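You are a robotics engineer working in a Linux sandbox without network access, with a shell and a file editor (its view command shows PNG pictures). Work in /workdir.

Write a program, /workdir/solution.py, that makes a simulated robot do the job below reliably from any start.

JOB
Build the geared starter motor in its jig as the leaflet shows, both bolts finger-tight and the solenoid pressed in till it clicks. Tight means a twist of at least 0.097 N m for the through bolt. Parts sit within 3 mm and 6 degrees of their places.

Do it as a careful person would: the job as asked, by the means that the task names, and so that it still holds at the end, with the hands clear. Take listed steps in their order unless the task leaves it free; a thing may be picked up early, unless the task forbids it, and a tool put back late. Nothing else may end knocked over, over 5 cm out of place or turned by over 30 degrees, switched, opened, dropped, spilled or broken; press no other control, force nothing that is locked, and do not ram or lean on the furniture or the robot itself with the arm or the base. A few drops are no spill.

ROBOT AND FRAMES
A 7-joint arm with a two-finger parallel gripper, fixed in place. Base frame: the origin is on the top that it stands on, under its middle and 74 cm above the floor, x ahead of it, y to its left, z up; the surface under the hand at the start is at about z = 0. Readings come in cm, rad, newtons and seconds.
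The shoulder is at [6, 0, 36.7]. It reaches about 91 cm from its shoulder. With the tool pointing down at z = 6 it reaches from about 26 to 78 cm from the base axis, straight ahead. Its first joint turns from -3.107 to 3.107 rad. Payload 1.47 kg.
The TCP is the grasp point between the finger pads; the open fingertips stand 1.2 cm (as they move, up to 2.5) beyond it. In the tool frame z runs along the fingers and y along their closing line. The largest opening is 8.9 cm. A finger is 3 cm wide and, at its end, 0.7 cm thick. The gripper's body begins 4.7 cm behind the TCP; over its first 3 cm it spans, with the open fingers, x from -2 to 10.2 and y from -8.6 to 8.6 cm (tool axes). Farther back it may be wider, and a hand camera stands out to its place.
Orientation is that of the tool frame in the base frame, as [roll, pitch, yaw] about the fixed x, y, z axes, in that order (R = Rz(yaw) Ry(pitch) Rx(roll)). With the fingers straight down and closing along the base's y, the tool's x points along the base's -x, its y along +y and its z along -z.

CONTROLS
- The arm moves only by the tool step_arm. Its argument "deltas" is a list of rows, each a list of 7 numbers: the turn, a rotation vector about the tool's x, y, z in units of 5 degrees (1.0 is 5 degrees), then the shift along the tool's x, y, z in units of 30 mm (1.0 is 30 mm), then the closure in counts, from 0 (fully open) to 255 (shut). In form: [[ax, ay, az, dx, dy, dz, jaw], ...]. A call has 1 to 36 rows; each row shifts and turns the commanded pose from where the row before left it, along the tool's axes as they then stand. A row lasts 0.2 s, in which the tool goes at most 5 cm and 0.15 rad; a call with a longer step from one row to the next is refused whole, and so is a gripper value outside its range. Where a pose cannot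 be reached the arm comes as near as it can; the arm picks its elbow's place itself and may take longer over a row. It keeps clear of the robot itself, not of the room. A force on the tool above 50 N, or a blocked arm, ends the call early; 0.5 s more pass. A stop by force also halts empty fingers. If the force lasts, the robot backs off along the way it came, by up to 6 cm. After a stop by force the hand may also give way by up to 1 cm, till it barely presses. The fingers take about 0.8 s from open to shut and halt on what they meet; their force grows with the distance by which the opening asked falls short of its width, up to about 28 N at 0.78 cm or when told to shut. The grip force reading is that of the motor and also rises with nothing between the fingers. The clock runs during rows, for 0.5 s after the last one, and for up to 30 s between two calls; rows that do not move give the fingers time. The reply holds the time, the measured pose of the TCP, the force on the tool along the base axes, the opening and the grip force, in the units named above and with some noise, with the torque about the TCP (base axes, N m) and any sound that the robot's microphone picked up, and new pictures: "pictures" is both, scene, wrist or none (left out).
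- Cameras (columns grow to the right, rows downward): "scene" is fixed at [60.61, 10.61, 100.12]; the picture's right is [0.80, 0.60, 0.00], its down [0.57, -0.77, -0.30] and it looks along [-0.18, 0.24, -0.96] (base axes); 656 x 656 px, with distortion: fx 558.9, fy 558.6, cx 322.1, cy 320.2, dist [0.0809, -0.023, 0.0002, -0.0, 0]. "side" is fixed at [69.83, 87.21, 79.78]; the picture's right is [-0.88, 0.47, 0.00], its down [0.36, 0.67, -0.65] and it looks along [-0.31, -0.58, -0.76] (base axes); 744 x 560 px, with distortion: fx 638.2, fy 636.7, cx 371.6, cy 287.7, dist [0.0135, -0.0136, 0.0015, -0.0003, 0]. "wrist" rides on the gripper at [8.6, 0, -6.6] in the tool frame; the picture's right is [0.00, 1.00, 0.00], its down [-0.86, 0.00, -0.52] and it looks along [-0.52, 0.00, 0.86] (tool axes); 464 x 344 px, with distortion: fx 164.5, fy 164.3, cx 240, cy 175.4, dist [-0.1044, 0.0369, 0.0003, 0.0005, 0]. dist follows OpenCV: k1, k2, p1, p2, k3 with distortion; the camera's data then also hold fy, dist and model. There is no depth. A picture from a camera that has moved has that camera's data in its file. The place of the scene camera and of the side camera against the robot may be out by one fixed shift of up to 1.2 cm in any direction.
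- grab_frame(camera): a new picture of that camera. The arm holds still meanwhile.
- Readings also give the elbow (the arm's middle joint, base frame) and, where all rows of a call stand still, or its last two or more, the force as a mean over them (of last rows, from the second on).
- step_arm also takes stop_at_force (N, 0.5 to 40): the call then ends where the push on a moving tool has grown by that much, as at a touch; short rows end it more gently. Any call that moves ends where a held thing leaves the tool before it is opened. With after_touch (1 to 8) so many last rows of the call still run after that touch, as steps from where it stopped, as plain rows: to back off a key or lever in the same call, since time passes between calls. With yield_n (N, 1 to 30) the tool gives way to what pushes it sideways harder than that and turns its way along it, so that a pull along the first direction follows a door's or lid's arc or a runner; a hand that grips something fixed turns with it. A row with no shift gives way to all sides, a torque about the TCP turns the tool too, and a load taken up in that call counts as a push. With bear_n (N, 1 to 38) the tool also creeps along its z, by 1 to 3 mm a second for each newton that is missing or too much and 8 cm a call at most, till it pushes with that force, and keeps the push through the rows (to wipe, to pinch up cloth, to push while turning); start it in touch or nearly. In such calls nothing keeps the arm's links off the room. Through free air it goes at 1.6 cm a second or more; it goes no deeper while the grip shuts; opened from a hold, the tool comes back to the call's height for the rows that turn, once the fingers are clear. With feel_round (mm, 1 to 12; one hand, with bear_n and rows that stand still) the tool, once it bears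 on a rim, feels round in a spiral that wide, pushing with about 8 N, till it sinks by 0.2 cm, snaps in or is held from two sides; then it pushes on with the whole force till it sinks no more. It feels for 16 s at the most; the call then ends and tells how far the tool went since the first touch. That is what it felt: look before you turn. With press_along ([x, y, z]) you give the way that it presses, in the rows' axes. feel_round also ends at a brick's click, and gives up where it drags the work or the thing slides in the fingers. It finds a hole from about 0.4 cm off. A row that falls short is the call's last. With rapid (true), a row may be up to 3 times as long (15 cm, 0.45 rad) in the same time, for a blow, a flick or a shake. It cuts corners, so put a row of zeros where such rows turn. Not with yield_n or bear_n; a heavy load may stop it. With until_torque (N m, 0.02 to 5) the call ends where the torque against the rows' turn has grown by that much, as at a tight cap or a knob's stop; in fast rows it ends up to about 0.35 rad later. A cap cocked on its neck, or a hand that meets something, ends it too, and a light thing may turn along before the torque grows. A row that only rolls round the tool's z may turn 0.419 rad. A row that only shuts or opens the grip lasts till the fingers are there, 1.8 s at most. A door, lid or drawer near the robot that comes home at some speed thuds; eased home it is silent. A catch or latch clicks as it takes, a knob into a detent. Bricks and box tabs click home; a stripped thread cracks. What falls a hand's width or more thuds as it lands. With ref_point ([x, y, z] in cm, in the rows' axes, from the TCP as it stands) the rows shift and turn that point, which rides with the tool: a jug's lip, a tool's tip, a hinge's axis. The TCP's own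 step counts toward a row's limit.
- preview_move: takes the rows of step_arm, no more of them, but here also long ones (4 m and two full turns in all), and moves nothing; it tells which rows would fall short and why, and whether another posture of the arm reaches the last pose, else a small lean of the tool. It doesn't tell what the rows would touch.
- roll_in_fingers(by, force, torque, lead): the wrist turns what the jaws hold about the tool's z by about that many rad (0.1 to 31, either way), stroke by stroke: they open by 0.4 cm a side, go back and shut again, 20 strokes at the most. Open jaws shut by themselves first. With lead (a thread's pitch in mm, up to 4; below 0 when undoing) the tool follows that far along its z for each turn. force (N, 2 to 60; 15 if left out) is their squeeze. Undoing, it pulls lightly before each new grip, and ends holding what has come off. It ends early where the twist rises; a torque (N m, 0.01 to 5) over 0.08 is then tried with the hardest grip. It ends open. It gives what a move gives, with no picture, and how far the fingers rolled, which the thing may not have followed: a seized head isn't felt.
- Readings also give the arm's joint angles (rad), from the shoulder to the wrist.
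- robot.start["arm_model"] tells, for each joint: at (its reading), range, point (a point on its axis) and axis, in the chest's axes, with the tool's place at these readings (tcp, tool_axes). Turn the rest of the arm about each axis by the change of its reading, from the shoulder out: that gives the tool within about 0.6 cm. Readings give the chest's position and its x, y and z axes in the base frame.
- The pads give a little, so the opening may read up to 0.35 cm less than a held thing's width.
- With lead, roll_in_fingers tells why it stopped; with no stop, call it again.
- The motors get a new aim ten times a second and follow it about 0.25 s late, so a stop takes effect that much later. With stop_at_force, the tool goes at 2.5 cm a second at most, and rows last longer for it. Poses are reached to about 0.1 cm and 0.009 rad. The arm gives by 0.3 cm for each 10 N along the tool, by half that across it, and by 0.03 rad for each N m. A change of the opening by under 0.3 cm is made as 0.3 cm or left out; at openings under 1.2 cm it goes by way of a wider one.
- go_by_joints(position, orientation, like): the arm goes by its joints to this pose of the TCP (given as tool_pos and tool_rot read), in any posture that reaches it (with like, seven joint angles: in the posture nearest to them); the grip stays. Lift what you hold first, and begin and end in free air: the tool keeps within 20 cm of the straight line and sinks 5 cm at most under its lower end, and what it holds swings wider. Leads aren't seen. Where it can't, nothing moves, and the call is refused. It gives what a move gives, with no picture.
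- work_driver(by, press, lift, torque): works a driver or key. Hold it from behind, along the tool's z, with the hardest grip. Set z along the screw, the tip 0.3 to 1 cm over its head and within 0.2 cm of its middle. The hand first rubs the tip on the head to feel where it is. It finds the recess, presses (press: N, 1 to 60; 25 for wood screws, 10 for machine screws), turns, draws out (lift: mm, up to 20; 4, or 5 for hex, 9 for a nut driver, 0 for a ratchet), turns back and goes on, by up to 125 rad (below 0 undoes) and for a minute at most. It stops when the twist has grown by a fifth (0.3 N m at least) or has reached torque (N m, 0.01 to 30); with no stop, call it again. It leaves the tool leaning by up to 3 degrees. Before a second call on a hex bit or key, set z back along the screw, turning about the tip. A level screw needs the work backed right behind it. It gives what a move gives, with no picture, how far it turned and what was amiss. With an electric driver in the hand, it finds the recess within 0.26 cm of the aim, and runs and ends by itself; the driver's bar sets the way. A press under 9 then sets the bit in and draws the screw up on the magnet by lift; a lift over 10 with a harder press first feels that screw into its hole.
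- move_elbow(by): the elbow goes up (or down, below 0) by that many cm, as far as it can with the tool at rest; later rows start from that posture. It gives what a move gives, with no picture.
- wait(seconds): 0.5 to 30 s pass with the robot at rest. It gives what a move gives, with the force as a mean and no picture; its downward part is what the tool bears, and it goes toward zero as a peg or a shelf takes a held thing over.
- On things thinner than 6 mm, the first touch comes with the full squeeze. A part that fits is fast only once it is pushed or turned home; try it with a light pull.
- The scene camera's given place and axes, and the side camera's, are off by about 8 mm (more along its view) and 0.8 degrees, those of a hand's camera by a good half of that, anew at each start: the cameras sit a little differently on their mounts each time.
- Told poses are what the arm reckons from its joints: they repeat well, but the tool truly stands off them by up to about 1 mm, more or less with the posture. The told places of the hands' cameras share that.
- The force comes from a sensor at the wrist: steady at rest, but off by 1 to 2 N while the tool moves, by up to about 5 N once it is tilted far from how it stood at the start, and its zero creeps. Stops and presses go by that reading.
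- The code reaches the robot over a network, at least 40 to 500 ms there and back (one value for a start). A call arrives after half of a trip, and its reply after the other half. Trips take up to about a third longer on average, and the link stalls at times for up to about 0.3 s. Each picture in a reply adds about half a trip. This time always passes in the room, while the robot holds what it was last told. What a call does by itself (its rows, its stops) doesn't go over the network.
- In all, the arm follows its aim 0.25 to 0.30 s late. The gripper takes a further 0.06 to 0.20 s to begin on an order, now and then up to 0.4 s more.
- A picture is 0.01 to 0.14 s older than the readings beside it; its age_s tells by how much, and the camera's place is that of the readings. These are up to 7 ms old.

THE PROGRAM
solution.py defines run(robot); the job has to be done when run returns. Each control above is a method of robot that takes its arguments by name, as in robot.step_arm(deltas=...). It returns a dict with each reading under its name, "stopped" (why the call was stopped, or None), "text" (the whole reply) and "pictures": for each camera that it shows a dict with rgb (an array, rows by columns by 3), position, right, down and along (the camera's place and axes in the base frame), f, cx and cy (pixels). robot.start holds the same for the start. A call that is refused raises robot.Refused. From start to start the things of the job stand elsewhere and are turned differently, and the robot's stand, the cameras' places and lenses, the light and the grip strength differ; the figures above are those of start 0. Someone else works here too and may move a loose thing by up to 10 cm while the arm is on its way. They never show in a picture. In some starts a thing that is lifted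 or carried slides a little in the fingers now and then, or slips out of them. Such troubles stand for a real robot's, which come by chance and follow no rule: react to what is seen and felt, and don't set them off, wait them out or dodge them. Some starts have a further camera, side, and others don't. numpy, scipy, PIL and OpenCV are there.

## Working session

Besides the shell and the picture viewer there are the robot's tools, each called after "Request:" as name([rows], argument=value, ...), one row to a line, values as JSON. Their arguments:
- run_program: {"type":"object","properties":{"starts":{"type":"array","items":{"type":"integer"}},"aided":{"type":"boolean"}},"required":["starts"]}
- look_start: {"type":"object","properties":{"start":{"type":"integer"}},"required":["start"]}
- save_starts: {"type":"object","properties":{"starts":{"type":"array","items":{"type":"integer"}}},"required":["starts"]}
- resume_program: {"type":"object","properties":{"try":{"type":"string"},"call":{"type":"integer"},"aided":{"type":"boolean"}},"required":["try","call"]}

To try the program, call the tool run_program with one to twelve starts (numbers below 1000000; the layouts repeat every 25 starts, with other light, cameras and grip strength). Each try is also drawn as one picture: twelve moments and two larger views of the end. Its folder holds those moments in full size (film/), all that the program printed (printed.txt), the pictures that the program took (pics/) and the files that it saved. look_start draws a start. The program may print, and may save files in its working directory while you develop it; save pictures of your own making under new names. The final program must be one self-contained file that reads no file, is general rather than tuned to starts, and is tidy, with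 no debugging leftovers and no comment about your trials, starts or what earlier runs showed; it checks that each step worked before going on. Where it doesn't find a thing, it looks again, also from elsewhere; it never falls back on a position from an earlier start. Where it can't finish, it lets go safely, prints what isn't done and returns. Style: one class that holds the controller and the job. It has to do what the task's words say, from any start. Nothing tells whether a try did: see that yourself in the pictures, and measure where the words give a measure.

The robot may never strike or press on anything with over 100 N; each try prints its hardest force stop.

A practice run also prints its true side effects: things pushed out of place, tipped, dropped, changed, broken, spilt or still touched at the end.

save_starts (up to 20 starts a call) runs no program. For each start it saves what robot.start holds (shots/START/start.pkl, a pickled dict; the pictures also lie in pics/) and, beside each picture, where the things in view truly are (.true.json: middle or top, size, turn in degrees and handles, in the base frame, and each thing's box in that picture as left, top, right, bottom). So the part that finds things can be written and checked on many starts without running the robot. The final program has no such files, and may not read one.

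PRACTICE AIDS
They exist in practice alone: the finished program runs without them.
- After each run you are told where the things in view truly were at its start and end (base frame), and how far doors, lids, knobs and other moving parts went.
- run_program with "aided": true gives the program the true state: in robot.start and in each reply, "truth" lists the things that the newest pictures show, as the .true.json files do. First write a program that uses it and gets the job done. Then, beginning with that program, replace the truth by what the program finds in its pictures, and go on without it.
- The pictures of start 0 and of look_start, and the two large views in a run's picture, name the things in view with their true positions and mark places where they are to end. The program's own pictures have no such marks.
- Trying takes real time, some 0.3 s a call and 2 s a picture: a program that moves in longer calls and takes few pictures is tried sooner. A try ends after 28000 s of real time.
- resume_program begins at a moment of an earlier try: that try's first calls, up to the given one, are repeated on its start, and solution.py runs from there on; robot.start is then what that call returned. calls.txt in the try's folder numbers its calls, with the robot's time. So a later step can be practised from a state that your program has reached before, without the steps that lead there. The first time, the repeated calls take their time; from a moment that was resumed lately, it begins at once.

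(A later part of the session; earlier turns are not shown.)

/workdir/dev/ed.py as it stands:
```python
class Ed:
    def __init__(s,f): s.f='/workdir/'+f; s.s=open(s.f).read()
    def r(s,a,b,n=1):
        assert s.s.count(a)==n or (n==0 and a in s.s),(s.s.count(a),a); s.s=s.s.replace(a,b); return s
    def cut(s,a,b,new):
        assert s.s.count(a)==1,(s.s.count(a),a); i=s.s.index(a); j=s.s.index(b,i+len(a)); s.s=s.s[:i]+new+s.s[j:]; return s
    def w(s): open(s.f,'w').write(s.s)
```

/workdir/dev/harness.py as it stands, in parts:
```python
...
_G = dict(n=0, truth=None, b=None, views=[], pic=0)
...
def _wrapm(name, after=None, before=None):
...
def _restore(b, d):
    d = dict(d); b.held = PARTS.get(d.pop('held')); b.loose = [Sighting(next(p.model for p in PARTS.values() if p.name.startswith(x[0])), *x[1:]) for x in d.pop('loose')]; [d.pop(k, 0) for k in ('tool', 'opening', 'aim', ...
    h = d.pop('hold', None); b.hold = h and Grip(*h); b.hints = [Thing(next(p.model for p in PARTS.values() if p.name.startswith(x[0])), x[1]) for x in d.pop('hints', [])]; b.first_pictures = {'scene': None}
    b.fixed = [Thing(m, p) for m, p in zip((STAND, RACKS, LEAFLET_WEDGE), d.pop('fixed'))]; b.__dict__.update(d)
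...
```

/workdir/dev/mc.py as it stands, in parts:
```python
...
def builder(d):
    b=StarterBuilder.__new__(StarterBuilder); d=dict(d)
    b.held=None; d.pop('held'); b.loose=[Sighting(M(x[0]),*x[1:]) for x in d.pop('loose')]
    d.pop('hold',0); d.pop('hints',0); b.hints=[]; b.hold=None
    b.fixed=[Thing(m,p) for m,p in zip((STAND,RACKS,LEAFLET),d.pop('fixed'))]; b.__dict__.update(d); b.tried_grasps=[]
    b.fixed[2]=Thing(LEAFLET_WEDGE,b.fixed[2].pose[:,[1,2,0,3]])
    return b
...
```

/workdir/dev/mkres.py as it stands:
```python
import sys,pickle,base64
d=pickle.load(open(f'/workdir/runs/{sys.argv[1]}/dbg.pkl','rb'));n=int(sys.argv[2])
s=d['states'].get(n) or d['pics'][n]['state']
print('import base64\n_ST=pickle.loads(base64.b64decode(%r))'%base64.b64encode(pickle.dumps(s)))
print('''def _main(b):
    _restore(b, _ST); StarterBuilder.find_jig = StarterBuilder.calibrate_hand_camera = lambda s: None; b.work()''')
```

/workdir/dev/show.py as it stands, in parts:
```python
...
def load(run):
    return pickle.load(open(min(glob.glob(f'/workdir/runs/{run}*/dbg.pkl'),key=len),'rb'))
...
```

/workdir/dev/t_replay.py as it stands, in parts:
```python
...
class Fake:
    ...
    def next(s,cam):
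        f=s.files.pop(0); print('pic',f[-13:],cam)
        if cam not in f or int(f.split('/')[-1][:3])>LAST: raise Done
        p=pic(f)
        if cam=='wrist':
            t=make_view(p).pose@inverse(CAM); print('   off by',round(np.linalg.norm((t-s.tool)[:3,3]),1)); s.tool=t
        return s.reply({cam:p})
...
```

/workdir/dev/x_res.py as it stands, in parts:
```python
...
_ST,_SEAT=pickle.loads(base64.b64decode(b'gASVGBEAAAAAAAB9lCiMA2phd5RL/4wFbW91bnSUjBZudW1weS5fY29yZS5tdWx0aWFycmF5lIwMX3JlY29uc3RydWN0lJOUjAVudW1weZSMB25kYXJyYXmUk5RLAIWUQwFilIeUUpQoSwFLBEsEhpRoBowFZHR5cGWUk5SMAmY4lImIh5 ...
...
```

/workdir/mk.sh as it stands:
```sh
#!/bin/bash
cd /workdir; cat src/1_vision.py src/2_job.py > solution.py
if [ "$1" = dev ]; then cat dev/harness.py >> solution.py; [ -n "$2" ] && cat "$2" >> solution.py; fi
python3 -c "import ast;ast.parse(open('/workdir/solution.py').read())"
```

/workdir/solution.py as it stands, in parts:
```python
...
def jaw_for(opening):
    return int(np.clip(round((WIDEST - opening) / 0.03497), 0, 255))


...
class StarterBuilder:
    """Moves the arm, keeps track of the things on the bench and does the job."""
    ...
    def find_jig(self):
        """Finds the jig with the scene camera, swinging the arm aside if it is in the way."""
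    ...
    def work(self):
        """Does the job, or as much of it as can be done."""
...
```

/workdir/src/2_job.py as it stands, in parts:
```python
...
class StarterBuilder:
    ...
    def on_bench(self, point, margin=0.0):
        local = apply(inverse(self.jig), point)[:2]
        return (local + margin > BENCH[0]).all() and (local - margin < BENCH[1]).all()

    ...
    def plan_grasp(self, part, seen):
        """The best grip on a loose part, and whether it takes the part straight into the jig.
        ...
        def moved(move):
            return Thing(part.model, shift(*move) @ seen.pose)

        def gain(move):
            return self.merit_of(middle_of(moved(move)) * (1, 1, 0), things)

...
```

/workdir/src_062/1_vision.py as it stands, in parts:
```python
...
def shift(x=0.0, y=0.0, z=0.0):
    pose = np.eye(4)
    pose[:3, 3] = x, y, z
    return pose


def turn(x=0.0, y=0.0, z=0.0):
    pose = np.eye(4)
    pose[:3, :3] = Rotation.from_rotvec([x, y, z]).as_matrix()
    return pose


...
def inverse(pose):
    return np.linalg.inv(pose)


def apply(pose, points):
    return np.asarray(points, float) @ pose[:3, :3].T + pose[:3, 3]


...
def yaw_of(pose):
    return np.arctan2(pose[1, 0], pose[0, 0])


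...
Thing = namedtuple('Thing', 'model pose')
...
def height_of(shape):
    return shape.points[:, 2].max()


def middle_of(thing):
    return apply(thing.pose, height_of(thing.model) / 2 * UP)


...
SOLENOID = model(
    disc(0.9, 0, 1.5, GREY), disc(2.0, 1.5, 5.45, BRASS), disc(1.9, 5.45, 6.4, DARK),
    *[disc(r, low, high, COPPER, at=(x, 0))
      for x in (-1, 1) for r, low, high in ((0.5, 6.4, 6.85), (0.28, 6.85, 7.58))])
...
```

```bash
cd /workdir && timeout 570 python3 dev/t_mc2.py; tail -n +40 dev/nudge_old.txt | wc -l; grep -c "OK$" dev/nudge_old.txt
```

```text
Counter({('solenoid', 'rest'): 20, ('armature', 'rest'): 14, ('solenoid', 'NONE'): 10, ('through bolt 1', 'rest'): 9, ('through bolt 1', 'NONE'): 3, ('through bolt 1', 'in'): 3, ('armature', 'in'): 1})
14
37
```

```bash
cd /workdir && (MC=mc2 python3 dev/t_nudge.py > dev/nudge2_new.txt 2>&1; MC=mc2 SRC=src_062 python3 dev/t_nudge.py > dev/nudge2_old.txt 2>&1; cat dev/nudge2_new.txt dev/nudge2_old.txt)
```

```text
Still running in the background as job /tmp/bash_jobs.1000/97f712c05c82 (pid 7222).
```

```bash
cd /workdir && cat dev/nudge2_new.txt dev/nudge2_old.txt
```

```text
13 of 60
4 solenoid 1.6 [10.8  0.2] r46 D[ 0 -3]L28(110s) OK
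8 solenoid 1.6 [10.  -3.1] r33 D[ 0 -3]L6(94s) OK
9 solenoid 1.6 [10.5  2.3] r48 D[0 3]L6(95s) D[-1  3]L6(74s) OK
11 through bolt 1 1.5 [12.  -9.3] r54 D[-2  2]L2(10s) OK
20 solenoid 1.6 [11.1 -1. ] r46 D[-1 -3]L17(100s) OK
36 solenoid 1.6 [10.3 -1.7] r40 D[-1 -3]L11(62s) OK
39 through bolt 1 1.5 [10.5 -2.6] r47 P[ 0 -6]L40(18s) OK
40 solenoid 1.6 [10.3 -4.3] r42 D[ 0 -3]L16(93s) OK
41 solenoid 1.6 [ 9.4 -3.6] r32 D[ 1 -3]L0(85s) OK
49 solenoid 1.6 [ 10.8 -10.1] r54 D[-1  3]L16(92s) OK
52 solenoid 1.6 [9.6 1. ] r31 D[1 3]L0(86s) OK
55 through bolt 1 1.5 [11.5  5.2] r35 D[-2 -2]L2(15s) OK
56 solenoid 1.6 [10.3  1.4] r46 D[ 0 -9]L6(98s) OK
13 of 60
4 solenoid 1.6 [10.8  0.2] r46 D[0 3]L22(81s) D[0 3]L11(75s) D[-2  6]L28(83s) OK
8 solenoid 1.6 [10.  -3.1] r33 D[ 0 -3]L6(78s) OK
9 solenoid 1.6 [10.5  2.3] r48 P[0 6]L0(77s) OK
11 through bolt 1 1.5 [12.  -9.3] r54 D[-2  2]L2(8s) OK
20 solenoid 1.6 [11.1 -1. ] r46 D[ 0 -3]L6(84s) D[ 0 -3]L6(82s) P[0 3]L0(65s)
36 solenoid 1.6 [10.3 -1.7] r40 D[ 1 -3]L0(56s) D[0 6]L6(50s) D[ 0 -6]L0(58s)
39 through bolt 1 1.5 [10.5 -2.6] r47 P[0 3]L23(7s) P[0 3]L40(7s) D[0 3]L2(7s)
```

```bash
cd /workdir && sleep 240; tail -7 dev/nudge2_old.txt; pkill -f t_nudge; python3 - <<'EOF'
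import sys; sys.path.insert(0,'dev')
from ed import Ed
e=Ed('src/2_job.py')
e.r('''                return self.on_bench(middle_of(moved(move)), -8) and self.plan_grasp(part, moved(move))
''','''                return (self.on_bench(middle_of(moved(move)), -8)
                        and all(self.plan_grasp(part, moved(share * move)) for share in (0.7, 1)))
''')
e.r("np.linalg.norm(move) / 2 - gain(move))","np.linalg.norm(move) / 4 - gain(move))")
e.w()
EOF
cat > dev/t_mc3.py <<'EOF'
exec(open('/workdir/dev/mc.py').read())
f='/workdir/runs/055_start97/dbg.pkl'
d=next(d for d in pickle.load(open(f,'rb'))['states'].values() if len(d['built'])==12 and not d['held'])
b=builder(d); print(b.jig[:3,3],np.degrees(yaw_of(b.jig)))
C=[]
for mid,ax in (((11,-5.32),(.43,.9)),((11,-2.36),(.43,.9)),((10.85,-5.44),(.48,.87)),((10.9,-6.91),(.46,.88))):
    pose=b.jig@shift(*mid,2.0)@turn(z=np.arctan2(ax[1],ax[0]))@turn(y=np.pi/2)@shift(z=-height_of(SOLENOID)/2)
    m=middle_of(Thing(SOLENOID,pose))
    C.append(dict(state=d,part='solenoid',index=0,pose=pose,loc=apply(inverse(b.jig),m),mid=m,tilt=1.57,res='NONE'))
pickle.dump(C,open('/workdir/dev/mc3.pkl','wb'))
EOF
python3 dev/t_mc3.py
```

```text
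36 solenoid 1.6 [10.3 -1.7] r40 D[ 1 -3]L0(56s) D[0 6]L6(50s) D[ 0 -6]L0(58s)
39 through bolt 1 1.5 [10.5 -2.6] r47 P[0 3]L23(7s) P[0 3]L40(7s) D[0 3]L2(7s)
40 solenoid 1.6 [10.3 -4.3] r42 D[ 1 -3]L16(78s) P[0 6]L0(74s) D[0 6]L0(86s)
41 solenoid 1.6 [ 9.4 -3.6] r32 D[ 1 -3]L0(73s) OK
49 solenoid 1.6 [ 10.8 -10.1] r54 D[-3 -5]L22(74s) OK
52 solenoid 1.6 [9.6 1. ] r31 NO(88s)
55 through bolt 1 1.5 [11.5  5.2] r35 D[-3  5]L3(8s) OK
[46.7 -4.2  0. ] 135.00797207379378
```

```bash
cd /workdir && MC=mc3 timeout 570 python3 dev/t_nudge.py
```

```text
4 of 4
0 solenoid 1.6 [11.  -5.3] r37 D[  0 -12]L11(71s) OK
1 solenoid 1.6 [11.  -2.4] r35 D[  0 -15]L11(68s) OK
2 solenoid 1.6 [10.8 -5.4] r38 D[ 0 -6]L28(63s) OK
3 solenoid 1.6 [10.9 -6.9] r39 D[ 0 -3]L28(54s) OK
```

```bash
cd /workdir && cat dev/x_drop3.py; cat dev/sum.sh; (MC=mc2 nohup python3 dev/t_nudge.py > dev/nudge2_new.txt 2>&1; nohup python3 dev/t_nudge.py > dev/nudge_new.txt 2>&1) > /dev/null 2>&1 &
sleep 1
```

```text
# dev only: lets go of some parts in the carry, to practise the recovery
_P = {'default': 0.0, 'field casing': 1.0, 'end cover': 0.4, 'brush plate': 0.4, 'ring gear': 0.3}
class _Dropper:
    def __init__(s, r, b): s.r = r; s.b = b; s.start = r.start; s.Refused = r.Refused; s.rng = None; s.plan = {}
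    def __getattr__(s, n): return getattr(s.r, n)
    def step_arm(s, deltas, **k):
        b = s.b
        if b.held and not k and len(deltas) > 3 and b.held.name not in s.plan and _G.get('placing'):
            s.rng = s.rng or np.random.default_rng(int(abs(b.jig[0, 3]) * 1e4))
            s.plan[b.held.name] = 1
            if s.rng.random() < _P.get(b.held.name.rstrip(' 123'), _P['default']):
                i = int(s.rng.integers(len(deltas) // 3, len(deltas))); jaw = jaw_for(b.opening + 2.5)
                print('!! DROPPING', b.held.name, 'call', _G['n'] + 1, 'row', i, 'of', len(deltas))
                s.r.step_arm(deltas=[r if j < i else r[:6] + [jaw] for j, r in enumerate(deltas)][:i + 3] + [[0] * 6 + [jaw]] * 2)
                o = s.r.step_arm(deltas=[[0] * 6 + [255]] * 2); o['stopped'] = 'left'
                return o
        return s.r.step_arm(deltas=deltas, **k)
_wrapm('place', before=lambda *a: _G.update(placing=1)); _wrapm('pick', before=lambda *a: _G.update(placing=0))
def _main(b):
    b.robot = _Dropper(b.robot, b); b.work()
#!/bin/bash
# sum.sh 015 016 ... : short digest of runs
for r in "$@"; do for d in /workdir/runs/${r}*; do echo "### $(basename $d) $(grep -oE '#[0-9]+ t[0-9]+' $d/printed.txt | tail -1)"
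grep -E "^!!|^Stopped|^The |^== (set_down|put_back)|short by|REFUSED|heard: [^st]|left the|Error|passed its limit|^  File.*in [a-z]" $d/printed.txt | sed 's/  */ /g; s/ step delt=[0-9]*//; s/ F \[[^]]*\] Tz [^ ]*//; s/; the commanded pose.*//; s/!! TROUBLE in/!!/; s/ after call//; s/the held thing left the tool/LEFT/; s/^!! //; s/\[ /[/g; s/ \]/]/g' | grep -v "the arm was stopped on its way" | awk '{k=($1=="GRASP")?"G":$0} k!=p{print} {p=k}' | cut -c1-${W:-150} | head -${N:-40}
echo "probes $(awk '/^== place/{n=0} /stop=8/{n++} /GAP/{printf "%d%s ",n,($2>.2||$2<-.2)?"("$2")":""}' $d/printed.txt)"
done; done
```

```bash
cd /workdir && cat > dev/x_drop4.py <<'EOF'

# dev only: lets go of the solenoid over the lane between rack and jig, to practise the recovery
class _Dropper:
    def __init__(s, r, b): s.r = r; s.b = b; s.start = r.start; s.Refused = r.Refused; s.done = 0
    def __getattr__(s, n): return getattr(s.r, n)
    def step_arm(s, deltas, **k):
        b = s.b
        if b.held and b.held.model is SOLENOID and not k and not s.done and _G.get('placing'):
            t = b.aim
            for i, r in enumerate(deltas):
                t = t @ shift(*3 * np.array(r[3:6])) @ turn(*np.radians(5 * np.array(r[:3])))
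                if (inverse(b.jig) @ t @ b.in_hand)[0, 3] < 11.5:
                    s.done = 1; jaw = jaw_for(b.opening + 2.5)
                    print('!! DROPPING call', _G['n'] + 1, (inverse(b.jig) @ t @ b.in_hand)[:3, 3])
                    s.r.step_arm(deltas=deltas[:i + 1][:33] + [[0] * 6 + [jaw]] * 2)
                    o = s.r.step_arm(deltas=[[0] * 6 + [255]] * 2); o['stopped'] = 'left'
                    return o
        return s.r.step_arm(deltas=deltas, **k)
_wrapm('place', before=lambda *a: _G.update(placing=1)); _wrapm('pick', before=lambda *a: _G.update(placing=0))
_wrapm('plan_nudge', lambda s, r, *a: print('!! NUDGE', _G['n'], r and ('D' if r.opening else 'P', (r.move @ s.jig[:3, :3]).round(1))))
def _main(b):
    b.find_jig(); StarterBuilder.find_jig = lambda s: None
    if min(np.linalg.norm(b.jig[:2, 3] - p) for p in ((46.7, -4.2), (41.4, 30.5))) > 2.5: b.robot = _Dropper(b.robot, b)
    b.work()
EOF
./mk.sh dev dev/x_drop4.py
```

```text
(no output)
```

Request:
run_program(starts=[122,133,4,9,13,16], aided=true)

```text
start 122: the program ran to its end; ended at 962 s after 310 calls; force stops 0; side effects: none; picture: runs/063_start122/film.png
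truly, at the start (base frame, cm): drive shaft middle [40.2, 2.5, 3.5], turned 179.0 degrees; planet gear middle [71.5, -7.7, 0.5], turned -36.0 degrees; planet gear middle [61.4, -20.8, 0.5], turned 65.0 degrees; planet gear middle [51.6, -15.1, 0.5], turned 82.0 degrees; ring gear middle [61.4, 8.9, 1.2], turned -44.0 degrees; gear shield middle [78.0, -6.4, 0.7], turned -54.0 degrees; armature middle [30.9, 4.0, 7.6], turned 135.0 degrees; field casing middle [61.1, -34.7, 4.1], turned -136.0 degrees; brush plate middle [72.5, -16.7, 0.7], turned -173.0 degrees; end cover middle [71.7, -30.1, 1.6], turned 128.0 degrees; through bolt middle [30.9, 17.5, 6.3], turned 135.0 degrees; through bolt middle [26.4, 12.9, 6.3], turned 135.0 degrees; solenoid middle [41.9, 15.1, 7.9], turned 135.0 degrees
truly, at the end (base frame, cm): drive shaft middle [46.7, -4.3, 4.5], turned -105.0 degrees; planet gear middle [45.8, -5.2, 7.5], turned 24.0 degrees; planet gear middle [48.1, -4.6, 7.5], turned 50.0 degrees; planet gear middle [46.4, -2.9, 7.5], turned 67.0 degrees; ring gear middle [46.7, -4.2, 7.2], turned -79.0 degrees; gear shield middle [46.8, -4.3, 8.8], turned 7.0 degrees; armature middle [46.8, -4.3, 11.9], turned 121.0 degrees; field casing middle [46.7, -4.3, 10.1], turned -86.0 degrees; brush plate middle [46.7, -4.3, 14.8], turned 134.0 degrees; end cover middle [46.7, -4.3, 16.1], turned 135.0 degrees; through bolt middle [49.5, -7.1, 11.3], turned 35.0 degrees; through bolt middle [43.8, -1.4, 11.3], turned 52.0 degrees; solenoid middle [50.6, -0.3, 8.5], turned 132.0 degrees; leaflet middle [32.9, -22.0, 13.3], turned 139.0 degrees

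start 133: the program ran to its end; ended at 963 s after 295 calls; force stops 0; side effects: none; picture: runs/063_start133/film.png
truly, at the start (base frame, cm): drive shaft middle [31.8, 34.8, 3.5], turned 168.0 degrees; planet gear middle [68.7, 27.3, 0.5], turned 107.0 degrees; planet gear middle [73.6, 29.9, 0.5], turned -32.0 degrees; planet gear middle [67.1, 15.8, 0.5], turned -165.0 degrees; ring gear middle [34.7, 48.0, 1.2], turned -113.0 degrees; gear shield middle [43.8, 52.5, 0.7], turned 24.0 degrees; armature middle [24.0, 24.7, 7.6], turned 180.0 degrees; field casing middle [71.1, 49.6, 4.1], turned 45.0 degrees; brush plate middle [52.2, 23.6, 0.7], turned -109.0 degrees; end cover middle [59.0, 40.9, 1.6], turned -141.0 degrees; through bolt middle [14.5, 34.2, 6.3], turned -180.0 degrees; through bolt middle [14.5, 27.8, 6.3], turned -180.0 degrees; solenoid middle [24.0, 40.3, 7.9], turned -180.0 degrees; leaflet middle [37.5, 0.8, 13.3], turned -168.0 degrees
truly, at the end (base frame, cm): drive shaft middle [41.0, 30.0, 4.5], turned -180.0 degrees; planet gear middle [42.2, 30.7, 7.5], turned 121.0 degrees; planet gear middle [41.0, 28.7, 7.5], turned 45.0 degrees; planet gear middle [39.9, 30.7, 7.5], turned 165.0 degrees; ring gear middle [41.0, 30.1, 7.2], turned -127.0 degrees; gear shield middle [41.1, 30.1, 8.8], turned 10.0 degrees; armature middle [41.1, 30.0, 11.9], turned 166.0 degrees; field casing middle [41.1, 30.1, 10.1], turned 46.0 degrees; brush plate middle [41.0, 30.0, 14.8], turned -90.0 degrees; end cover middle [41.0, 30.0, 16.1], turned 179.0 degrees; through bolt middle [45.0, 30.0, 11.3], turned 75.0 degrees; through bolt middle [37.0, 30.0, 11.3], turned 96.0 degrees; solenoid middle [41.0, 35.6, 8.5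], turned -179.0 degrees; leaflet middle [37.5, 0.8, 13.3], turned -168.0 degrees

start 4: the program ran to its end; ended at 1248 s after 348 calls; force stops 0; side effects: none; picture: runs/063_start4/film.png
truly, at the start (base frame, cm): drive shaft middle [55.1, 1.4, 3.5], turned 134.0 degrees; planet gear middle [35.6, -6.2, 0.5], turned 166.0 degrees; planet gear middle [33.3, -21.9, 0.5], turned 122.0 degrees; planet gear middle [76.5, -12.1, 0.5], turned -51.0 degrees; ring gear middle [60.1, -11.4, 1.2], turned 71.0 degrees; gear shield middle [67.8, -16.6, 0.7], turned 84.0 degrees; armature middle [27.4, -6.6, 7.6], turned 135.0 degrees; field casing middle [50.5, -31.1, 4.1], turned 85.0 degrees; brush plate middle [67.4, -33.3, 0.7], turned -86.0 degrees; end cover middle [58.5, -45.4, 1.6], turned 56.0 degrees; through bolt middle [27.4, 6.9, 6.3], turned 135.0 degrees; through bolt middle [22.8, 2.3, 6.3], turned 135.0 degrees; solenoid middle [38.4, 4.4, 7.9], turned 135.0 degrees; leaflet middle [27.2, -37.3, 13.3], turned 129.0 degrees
truly, at the end (base frame, cm): field casing middle [43.2, -14.9, 10.1], turned 100.0 degrees; brush plate middle [43.2, -14.9, 14.8], turned -135.0 degrees; end cover middle [43.1, -14.9, 16.1], turned 134.0 degrees; through bolt middle [46.0, -17.7, 11.3], turned 28.0 degrees; through bolt middle [40.3, -12.0, 11.3], turned 66.0 degrees; solenoid middle [47.1, -10.9, 8.5], turned 135.0 degrees; leaflet middle [27.2, -37.3, 13.3], turned 129.0 degrees

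start 9: the program ran to its end; ended at 2902 s after 707 calls; force stops 0; side effects: starter solenoid on the floor; picture: runs/063_start9/film.png
truly, at the start (base frame, cm): drive shaft middle [44.1, 39.3, 3.5], turned -168.0 degrees; planet gear middle [21.4, 43.3, 0.5], turned 147.0 degrees; planet gear middle [16.5, 23.1, 0.5], turned -12.0 degrees; planet gear middle [35.2, -4.7, 0.5], turned -34.0 degrees; ring gear middle [40.8, 17.7, 1.2], turned 153.0 degrees; gear shield middle [42.3, 7.3, 0.7], turned 75.0 degrees; armature middle [19.7, 51.0, 7.6], turned 90.0 degrees; field casing middle [23.5, 19.5, 4.1], turned -97.0 degrees; brush plate middle [33.1, 6.4, 0.7], turned 77.0 degrees; end cover middle [20.5, 5.9, 1.6], turned -76.0 degrees; through bolt middle [29.2, 60.5, 6.3], turned 90.0 degrees; through bolt middle [22.8, 60.5, 6.3], turned 90.0 degrees; solenoid middle [35.3, 51.0, 7.9], turned 90.0 degrees; leaflet middle [2.4, 44.8, 13.3], turned 87.0 degrees
truly, at the end (base frame, cm): field casing middle [25.1, 34.1, 10.1], turned -81.0 degrees; brush plate middle [25.0, 34.1, 14.8], turned 180.0 degrees; end cover middle [25.0, 34.0, 16.1], turned -91.0 degrees; through bolt middle [25.0, 30.0, 11.3], turned 126.0 degrees; through bolt middle [25.0, 38.0, 11.3], turned 104.0 degrees; solenoid middle [79.8, -31.8, -72.0], turned 165.0 degrees; leaflet middle [2.4, 44.8, 13.3], turned 87.0 degrees; scrap tray middle [23.5, 96.0, 1.8], turned 90.0 degrees

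start 13: the program ran to its end; ended at 3118 s after 728 calls; force stops 0; side effects: starter solenoid on the floor; picture: runs/063_start13/film.png
truly, at the start (base frame, cm): drive shaft middle [58.8, 34.1, 3.5], turned 175.0 degrees; planet gear middle [47.5, 36.8, 0.5], turned 37.0 degrees; planet gear middle [80.1, 27.1, 0.5], turned -172.0 degrees; planet gear middle [57.6, 42.9, 0.5], turned -80.0 degrees; ring gear middle [82.2, 9.3, 1.2], turned -87.0 degrees; gear shield middle [49.1, 43.4, 0.7], turned 7.0 degrees; armature middle [29.0, 19.7, 7.6], turned -180.0 degrees; field casing middle [68.2, 17.9, 4.1], turned 137.0 degrees; brush plate middle [67.4, 36.4, 0.7], turned -143.0 degrees; end cover middle [79.0, 39.4, 1.6], turned -92.0 degrees; through bolt middle [19.5, 29.2, 6.3], turned -180.0 degrees; through bolt middle [19.5, 22.8, 6.3], turned -180.0 degrees; solenoid middle [29.0, 35.3, 7.9], turned -180.0 degrees; leaflet middle [39.6, -2.2, 13.3], turned -169.0 degrees
truly, at the end (base frame, cm): field casing middle [46.1, 25.1, 10.1], turned 152.0 degrees; brush plate middle [46.0, 25.1, 14.8], turned -90.0 degrees; end cover middle [46.0, 25.0, 16.1], turned 0.0 degrees; through bolt middle [50.0, 25.0, 11.3], turned 72.0 degrees; through bolt middle [42.0, 25.0, 11.3], turned 96.0 degrees; solenoid middle [39.6, 141.8, -72.0], turned -91.0 degrees; scrap tray middle [-16.0, 23.5, 1.8], turned -180.0 degrees

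start 16: the program ran to its end; ended at 3253 s after 780 calls; force stops 0; side effects: starter solenoid on the floor; picture: runs/063_start16/film.png
truly, at the start (base frame, cm): drive shaft middle [37.9, 15.8, 3.5], turned -153.0 degrees; planet gear middle [34.8, 37.4, 0.5], turned 23.0 degrees; planet gear middle [71.6, 8.8, 0.5], turned 113.0 degrees; planet gear middle [59.5, 44.8, 0.5], turned -8.0 degrees; ring gear middle [50.0, 43.2, 1.2], turned -132.0 degrees; gear shield middle [65.8, 45.9, 0.7], turned -94.0 degrees; armature middle [29.0, 19.7, 7.6], turned -180.0 degrees; field casing middle [60.3, 20.4, 4.1], turned 42.0 degrees; brush plate middle [57.2, 30.1, 0.7], turned 2.0 degrees; end cover middle [77.9, 34.1, 1.6], turned -52.0 degrees; through bolt middle [19.5, 29.2, 6.3], turned -180.0 degrees; through bolt middle [19.5, 22.8, 6.3], turned -180.0 degrees; solenoid middle [29.0, 35.3, 7.9], turned -180.0 degrees; leaflet middle [39.6, -2.0, 13.3], turned -175.0 degrees
truly, at the end (base frame, cm): field casing middle [46.1, 25.1, 10.1], turned 57.0 degrees; brush plate middle [46.1, 25.0, 14.8], turned -1.0 degrees; end cover middle [46.0, 25.0, 16.1], turned -1.0 degrees; through bolt middle [50.0, 25.0, 11.3], turned 74.0 degrees; through bolt middle [42.0, 25.0, 11.3], turned 96.0 degrees; solenoid middle [41.8, 65.0, -72.0], turned -95.0 degrees; scrap tray middle [-16.0, 23.5, 1.8], turned -180.0 degrees
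```

```bash
cd /workdir; N=9 W=140 dev/sum.sh 063 | grep -v ^probes; cat dev/nudge2_new.txt | cut -c1-90; grep -c "OK$" dev/nudge_new.txt; wc -l dev/nudge_new.txt
```

```text
### 063_start122 #310 t962
 #137 t286.5 p [61.05, -34.73, 11.27] w 0.0 22.2 e 51 stopped in row 1: LEFT
place 137 : the field casing has slipped
INSPECT 146 at [-31.6 12.9 4.1] tilt 0 err [0. -0. 0.] 0
The starter motor is built.
### 063_start13 #728 t3118
DROPPING call 277 [11.08 -9.394 7.952]
place 278 : the solenoid has slipped
INSPECT 286 False [17. -10. 8.] (array([6.4, -116.7, -72.1]), 90)
INSPECT 297 False [3. -4. 7.] None
INSPECT 303 False [-0. -6. 9.] (array([6.4, -116.7, -72.1]), 90)
INSPECT 311 False [-1. -5. 2.] None
INSPECT 317 False [21. 5. 1.] None
INSPECT 324 False [21. -3. 1.] None
INSPECT 338 False [21. 4. 5.] None
### 063_start133 #295 t963
The starter motor is built.
### 063_start16 #780 t3252
SLID planet gear 2 call 66 [0.68 0.03 0.23] tilt 8 0
see_held 66 : the planet gear 2 is not seen in the fingers
SLID planet gear 2 call 79 [0.53 0.07 0.05] tilt 34 0
SLID planet gear 2 call 92 [1.19 -0.01 0.4] tilt 38 0
SLID planet gear 2 call 105 [1.12 0.01 0.37] tilt 40 0
place 105 : the planet gear 2 does not go into its seat
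== set_down planet gear 2 106
SLID planet gear 2 call 107 [1.19 0.06 0.42] tilt 40 0
INSPECT 120 at [40.9 -10.3 0.5] tilt 0 err [-0. -0. 0.] 0
### 063_start4 #348 t1247
DROPPING call 272 [11.09 -9.691 8.]
place 273 : the solenoid has slipped
INSPECT 281 False [17. -10. 8.] (array([8.7, -14.9, 2.]), 90)
INSPECT 293 at [8.7 -14.9 2.] tilt 89 err [-0. -0. 0.] 90
GRASP 293 lean 56 w 4.0 in False -34
== set_down solenoid 302
INSPECT 316 at [-20.1 3. 3.8] tilt 0 err [-0. -0.1 -0.] 0
The starter motor is built.
### 063_start9 #707 t2901
pick 55 : the planet gear 1 is not between the fingers
INSPECT 62 False [-39. -10. 1.] (array([-34. , -2. , 0.5]), 0)
INSPECT 73 at [-34. -2. 0.5] tilt 0 err [0. 0. -0.] 0
SLID through bolt 2 call 248 [-0.03 0.01 0.23] tilt 0 0
DROPPING call 309 [11.063 -9.028 7.955]
place 310 : the solenoid has slipped
INSPECT 319 False [17. -10. 8.] (array([-66. , -54.6, -72.]), 90)
INSPECT 328 False [0. -5. 6.] (array([-66. , -54.6, -72.]), 90)
INSPECT 334 False [-21. 10. 1.] (array([-66. , -54.6, -72.]), 90)
13 of 60
4 solenoid 1.6 [10.8  0.2] r46 D[ 0 -6]L28(152s) OK
8 solenoid 1.6 [10.  -3.1] r33 D[ 0 -3]L6(133s) OK
9 solenoid 1.6 [10.5  2.3] r48 D[0 3]L6(125s) D[-1  3]L6(110s) OK
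11 through bolt 1 1.5 [12.  -9.3] r54 D[-5 -8]L2(17s) OK
20 solenoid 1.6 [11.1 -1. ] r46 D[ 0 -3]L6(156s) D[  0 -15]L6(177s) OK
36 solenoid 1.6 [10.3 -1.7] r40 D[ 0 -6]L11(94s) OK
39 through bolt 1 1.5 [10.5 -2.6] r47 P[ 0 -9]L40(32s) OK
40 solenoid 1.6 [10.3 -4.3] r42 D[ 0 -3]L16(119s) OK
41 solenoid 1.6 [ 9.4 -3.6] r32 D[ 1 -3]L0(106s) OK
49 solenoid 1.6 [ 10.8 -10.1] r54 D[-5 -8]L22(140s) OK
52 solenoid 1.6 [9.6 1. ] r31 D[1 3]L0(108s) OK
55 through bolt 1 1.5 [11.5  5.2] r35 D[-2 -2]L2(19s) OK
56 solenoid 1.6 [10.3  1.4] r46 D[  0 -12]L6(108s) OK
41
53 dev/nudge_new.txt
```

```bash
cd /workdir && tail -3 runs/062_start122/calls.txt; grep -n grab_frame runs/062_start122/calls.txt | tail -4; grep "== pick solenoid" runs/063_start122/printed.txt runs/063_start133/printed.txt; grep -n grab_frame runs/062_start133/calls.txt | tail -4; grep -v "OK$" dev/nudge_new.txt | cut -c1-110; echo; grep -v "OK$" dev/nudge_old.txt | cut -d' ' -f1 | tr '\n' ' '
```

```text
436 1519.0 s step_arm
437 1520.0 s step_arm
438 1522.9 s step_arm
178:178 373.4 s grab_frame
179:179 375.4 s grab_frame
309:309 983.2 s grab_frame
310:310 985.8 s grab_frame
runs/063_start122/printed.txt:== pick solenoid after call 279
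runs/063_start133/printed.txt:== pick solenoid after call 261
7:7 10.8 s grab_frame
8:8 11.2 s grab_frame
274:274 899.4 s grab_frame
275:275 902.2 s grab_frame
52 of 407
8 planet gear 3 1.6 [ 3.2 -1.3] r38 NO(69s)
16 planet gear 3 1.6 [3.4 0.7] r39 NO(86s)
60 planet gear 1 1.6 [-1.8 -5.3] r40 NO(73s)
132 planet gear 3 1.6 [ 0.9 -5.3] r42 NO(199s)
187 through bolt 1 1.5 [36.   7.3] r9 NO(60s)
190 brush plate 0.0 [6.1 0.1] r42 P[ 3 -2]L40(32s) NO(0s)
243 solenoid 1.6 [0.1 5. ] r35 P[2 3]L57(270s) NO(103s)
247 through bolt 1 1.5 [-24.7  15.8] r7 NO(53s)
292 through bolt 1 1.5 [ 5.6 -4.1] r45 D[3 1]L3(85s) NO(7s)
360 through bolt 1 1.5 [24.3 -2.3] r62 NO(85s)
397 planet gear 3 1.6 [-15.8   7.7] r22 NO(117s)

52 7 8 16 60 116 132 143 168 186 187 247 268 292 360 397 
```

```bash
cd /workdir && python3 dev/mkres.py 063_start122 279 > dev/x_res.py && cat >> dev/x_res.py <<'EOF'
_wrapm('plan_nudge', lambda s, r, *a: print('!! NUDGE', _G['n'], r and ('D' if r.opening else 'P', (r.move @ s.jig[:3, :3]).round(1))))
_ST['loose'] = []; _ST['hints'] = []
def _main(b):
    _restore(b, _ST); StarterBuilder.find_jig = StarterBuilder.calibrate_hand_camera = StarterBuilder.tighten_bolts = lambda s: None; b.work()
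EOF
./mk.sh dev dev/x_res.py
```

```text
(no output)
```

Request:
resume_program(try="062_start122", call=308, aided=true)

```text
start 122: the program ran to its end; ended at 1405 s after 120 calls; force stops 0; side effects: none; picture: runs/064_start122/film.png
truly, at the start (base frame, cm): drive shaft middle [40.2, 2.5, 3.5], turned 179.0 degrees; planet gear middle [71.5, -7.7, 0.5], turned -36.0 degrees; planet gear middle [61.4, -20.8, 0.5], turned 65.0 degrees; planet gear middle [51.6, -15.1, 0.5], turned 82.0 degrees; ring gear middle [61.4, 8.9, 1.2], turned -44.0 degrees; gear shield middle [78.0, -6.4, 0.7], turned -54.0 degrees; armature middle [30.9, 4.0, 7.6], turned 135.0 degrees; field casing middle [61.1, -34.7, 4.1], turned -136.0 degrees; brush plate middle [72.5, -16.7, 0.7], turned -173.0 degrees; end cover middle [71.7, -30.1, 1.6], turned 128.0 degrees; through bolt middle [30.9, 17.5, 6.3], turned 135.0 degrees; through bolt middle [26.4, 12.9, 6.3], turned 135.0 degrees; solenoid middle [41.9, 15.1, 7.9], turned 135.0 degrees
truly, at the end (base frame, cm): drive shaft middle [46.7, -4.2, 4.5], turned -104.0 degrees; planet gear middle [45.8, -5.2, 7.5], turned 24.0 degrees; planet gear middle [48.1, -4.6, 7.5], turned 51.0 degrees; planet gear middle [46.3, -2.9, 7.5], turned 67.0 degrees; ring gear middle [46.8, -4.2, 7.2], turned -59.0 degrees; gear shield middle [46.8, -4.2, 8.8], turned -84.0 degrees; armature middle [46.8, -4.3, 11.9], turned 135.0 degrees; field casing middle [46.8, -4.2, 10.1], turned -106.0 degrees; brush plate middle [46.7, -4.2, 14.8], turned 135.0 degrees; end cover middle [46.7, -4.3, 16.1], turned -46.0 degrees; through bolt middle [49.5, -7.1, 11.3], turned 30.0 degrees; through bolt middle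 [43.8, -1.4, 11.3], turned -10.0 degrees; solenoid middle [50.6, -0.3, 8.5], turned -46.0 degrees; leaflet middle [32.9, -22.0, 13.3], turned 139.0 degrees
```

```bash
cd /workdir && N=25 W=140 dev/sum.sh 064
```

```text
### 064_start122 #120 t1404
INSPECT 11 at [11.3 -5.3 2.] tilt 91 err [0. -0. 0.] 90
plan_grasp 11 : the hand cannot get at the solenoid
GRASP 11 lean 1 w 4.0 in False -90
NUDGE 11 ('D', array([0., -12., 0.]))
pick 20 : no solenoid was seen where the hand gets at it
INSPECT 27 at [11.1 -17.3 2.] tilt 90 err [-0.1 -0. 0.] 90
GRASP 27 lean 17 w 4.0 in False -73
== set_down solenoid 36
INSPECT 50 at [-19.8 -2.2 2.] tilt 91 err [0.1 -0. 0.] 90
GRASP 50 lean -29 w 4.0 in False 62
== set_down solenoid 58
INSPECT 72 at [-20.7 -1.2 3.8] tilt 0 err [0. -0.1 -0.] 0
 #80 t1310.8 p [62.47, -17.9, 9.62] w 2.6 10.8 e 55 stopped in row 5: LEFT
pick 80 : the solenoid did not come up
INSPECT 89 at [-20.7 -1.2 3.8] tilt 0 err [0. 0. -0.] 0
The starter motor is built.
probes 1 
```

```bash
cd /workdir && ./mk.sh && cp solution.py dev/solution_065.py && rm -rf src_065 && cp -r src src_065 && diff dev/solution_062.py solution.py | grep '^>' ; python3 -m pyflakes solution.py 2>&1 | head; awk 'length>110' solution.py | wc -l
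```

```text
> NUDGES = np.vstack([3.0 * heading(ROUND), *(length * heading(ROUND[::2]) for length in (6, 9, 12, 15))])
>         """How to get a part to more room: by drawing it there with any pinch, or else by a push.
>         Best is a move to where the hand can take it up, next best a short one to no worse a place."""
>         things = self.things()
> 
>         def moved(move):
>             return Thing(part.model, shift(*move) @ seen.pose)
>             return self.merit_of(middle_of(moved(move)) * (1, 1, 0), things)
> 
>         def blocked(move):
>             return any(room_round([moved(share * move + 0.1 * UP)], things, 0.1) < -0.2
>                        for share in np.linspace(0, 1, 3 + int(np.linalg.norm(move) / 2))[1:])
> 
>         def frees(move):
>             with suppress(Trouble):
>                 return (self.on_bench(middle_of(moved(move)), -8)
>                         and all(self.plan_grasp(part, moved(share * move)) for share in (0.7, 1)))
>             return False
>             shares = np.linspace(0, 1, 5 + int(np.linalg.norm(move) / 3)) ** 1.3
>             return (shift(*share * move) @ tool for share in shares)
>         def plans(moves, starts):
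>             for move in moves:
>                 found = (Nudge(opening, tool, move, way) for opening, tool in starts(unit(move))
>                          if not self.tried_before(tool) and free(opening, tool, move)
>                          for way in ways_in(opening, tool) if free(opening, shift(*move) @ tool, way))
>                 yield from itertools.islice(found, 1)
> 
>         every = [move for move in NUDGES @ self.jig[:3, :3].T if not blocked(move)]
>         every.sort(key=lambda move: np.linalg.norm(move) / 4 - gain(move))
>         short = [move for move in every if np.linalg.norm(move) < 7 and gain(move) > gain(0 * UP) - 0.3]
>         holds = list(pinches())
>         for starts in (lambda way: holds, pushes):
>             best = (plan for plan in plans(every, starts) if frees(plan.move))
>             for plan in itertools.chain(best, plans(short, starts)):
>                 return plan
>         plan = self.plan_nudge(part, seen)
python3.13: No module named pyflakes
0
```

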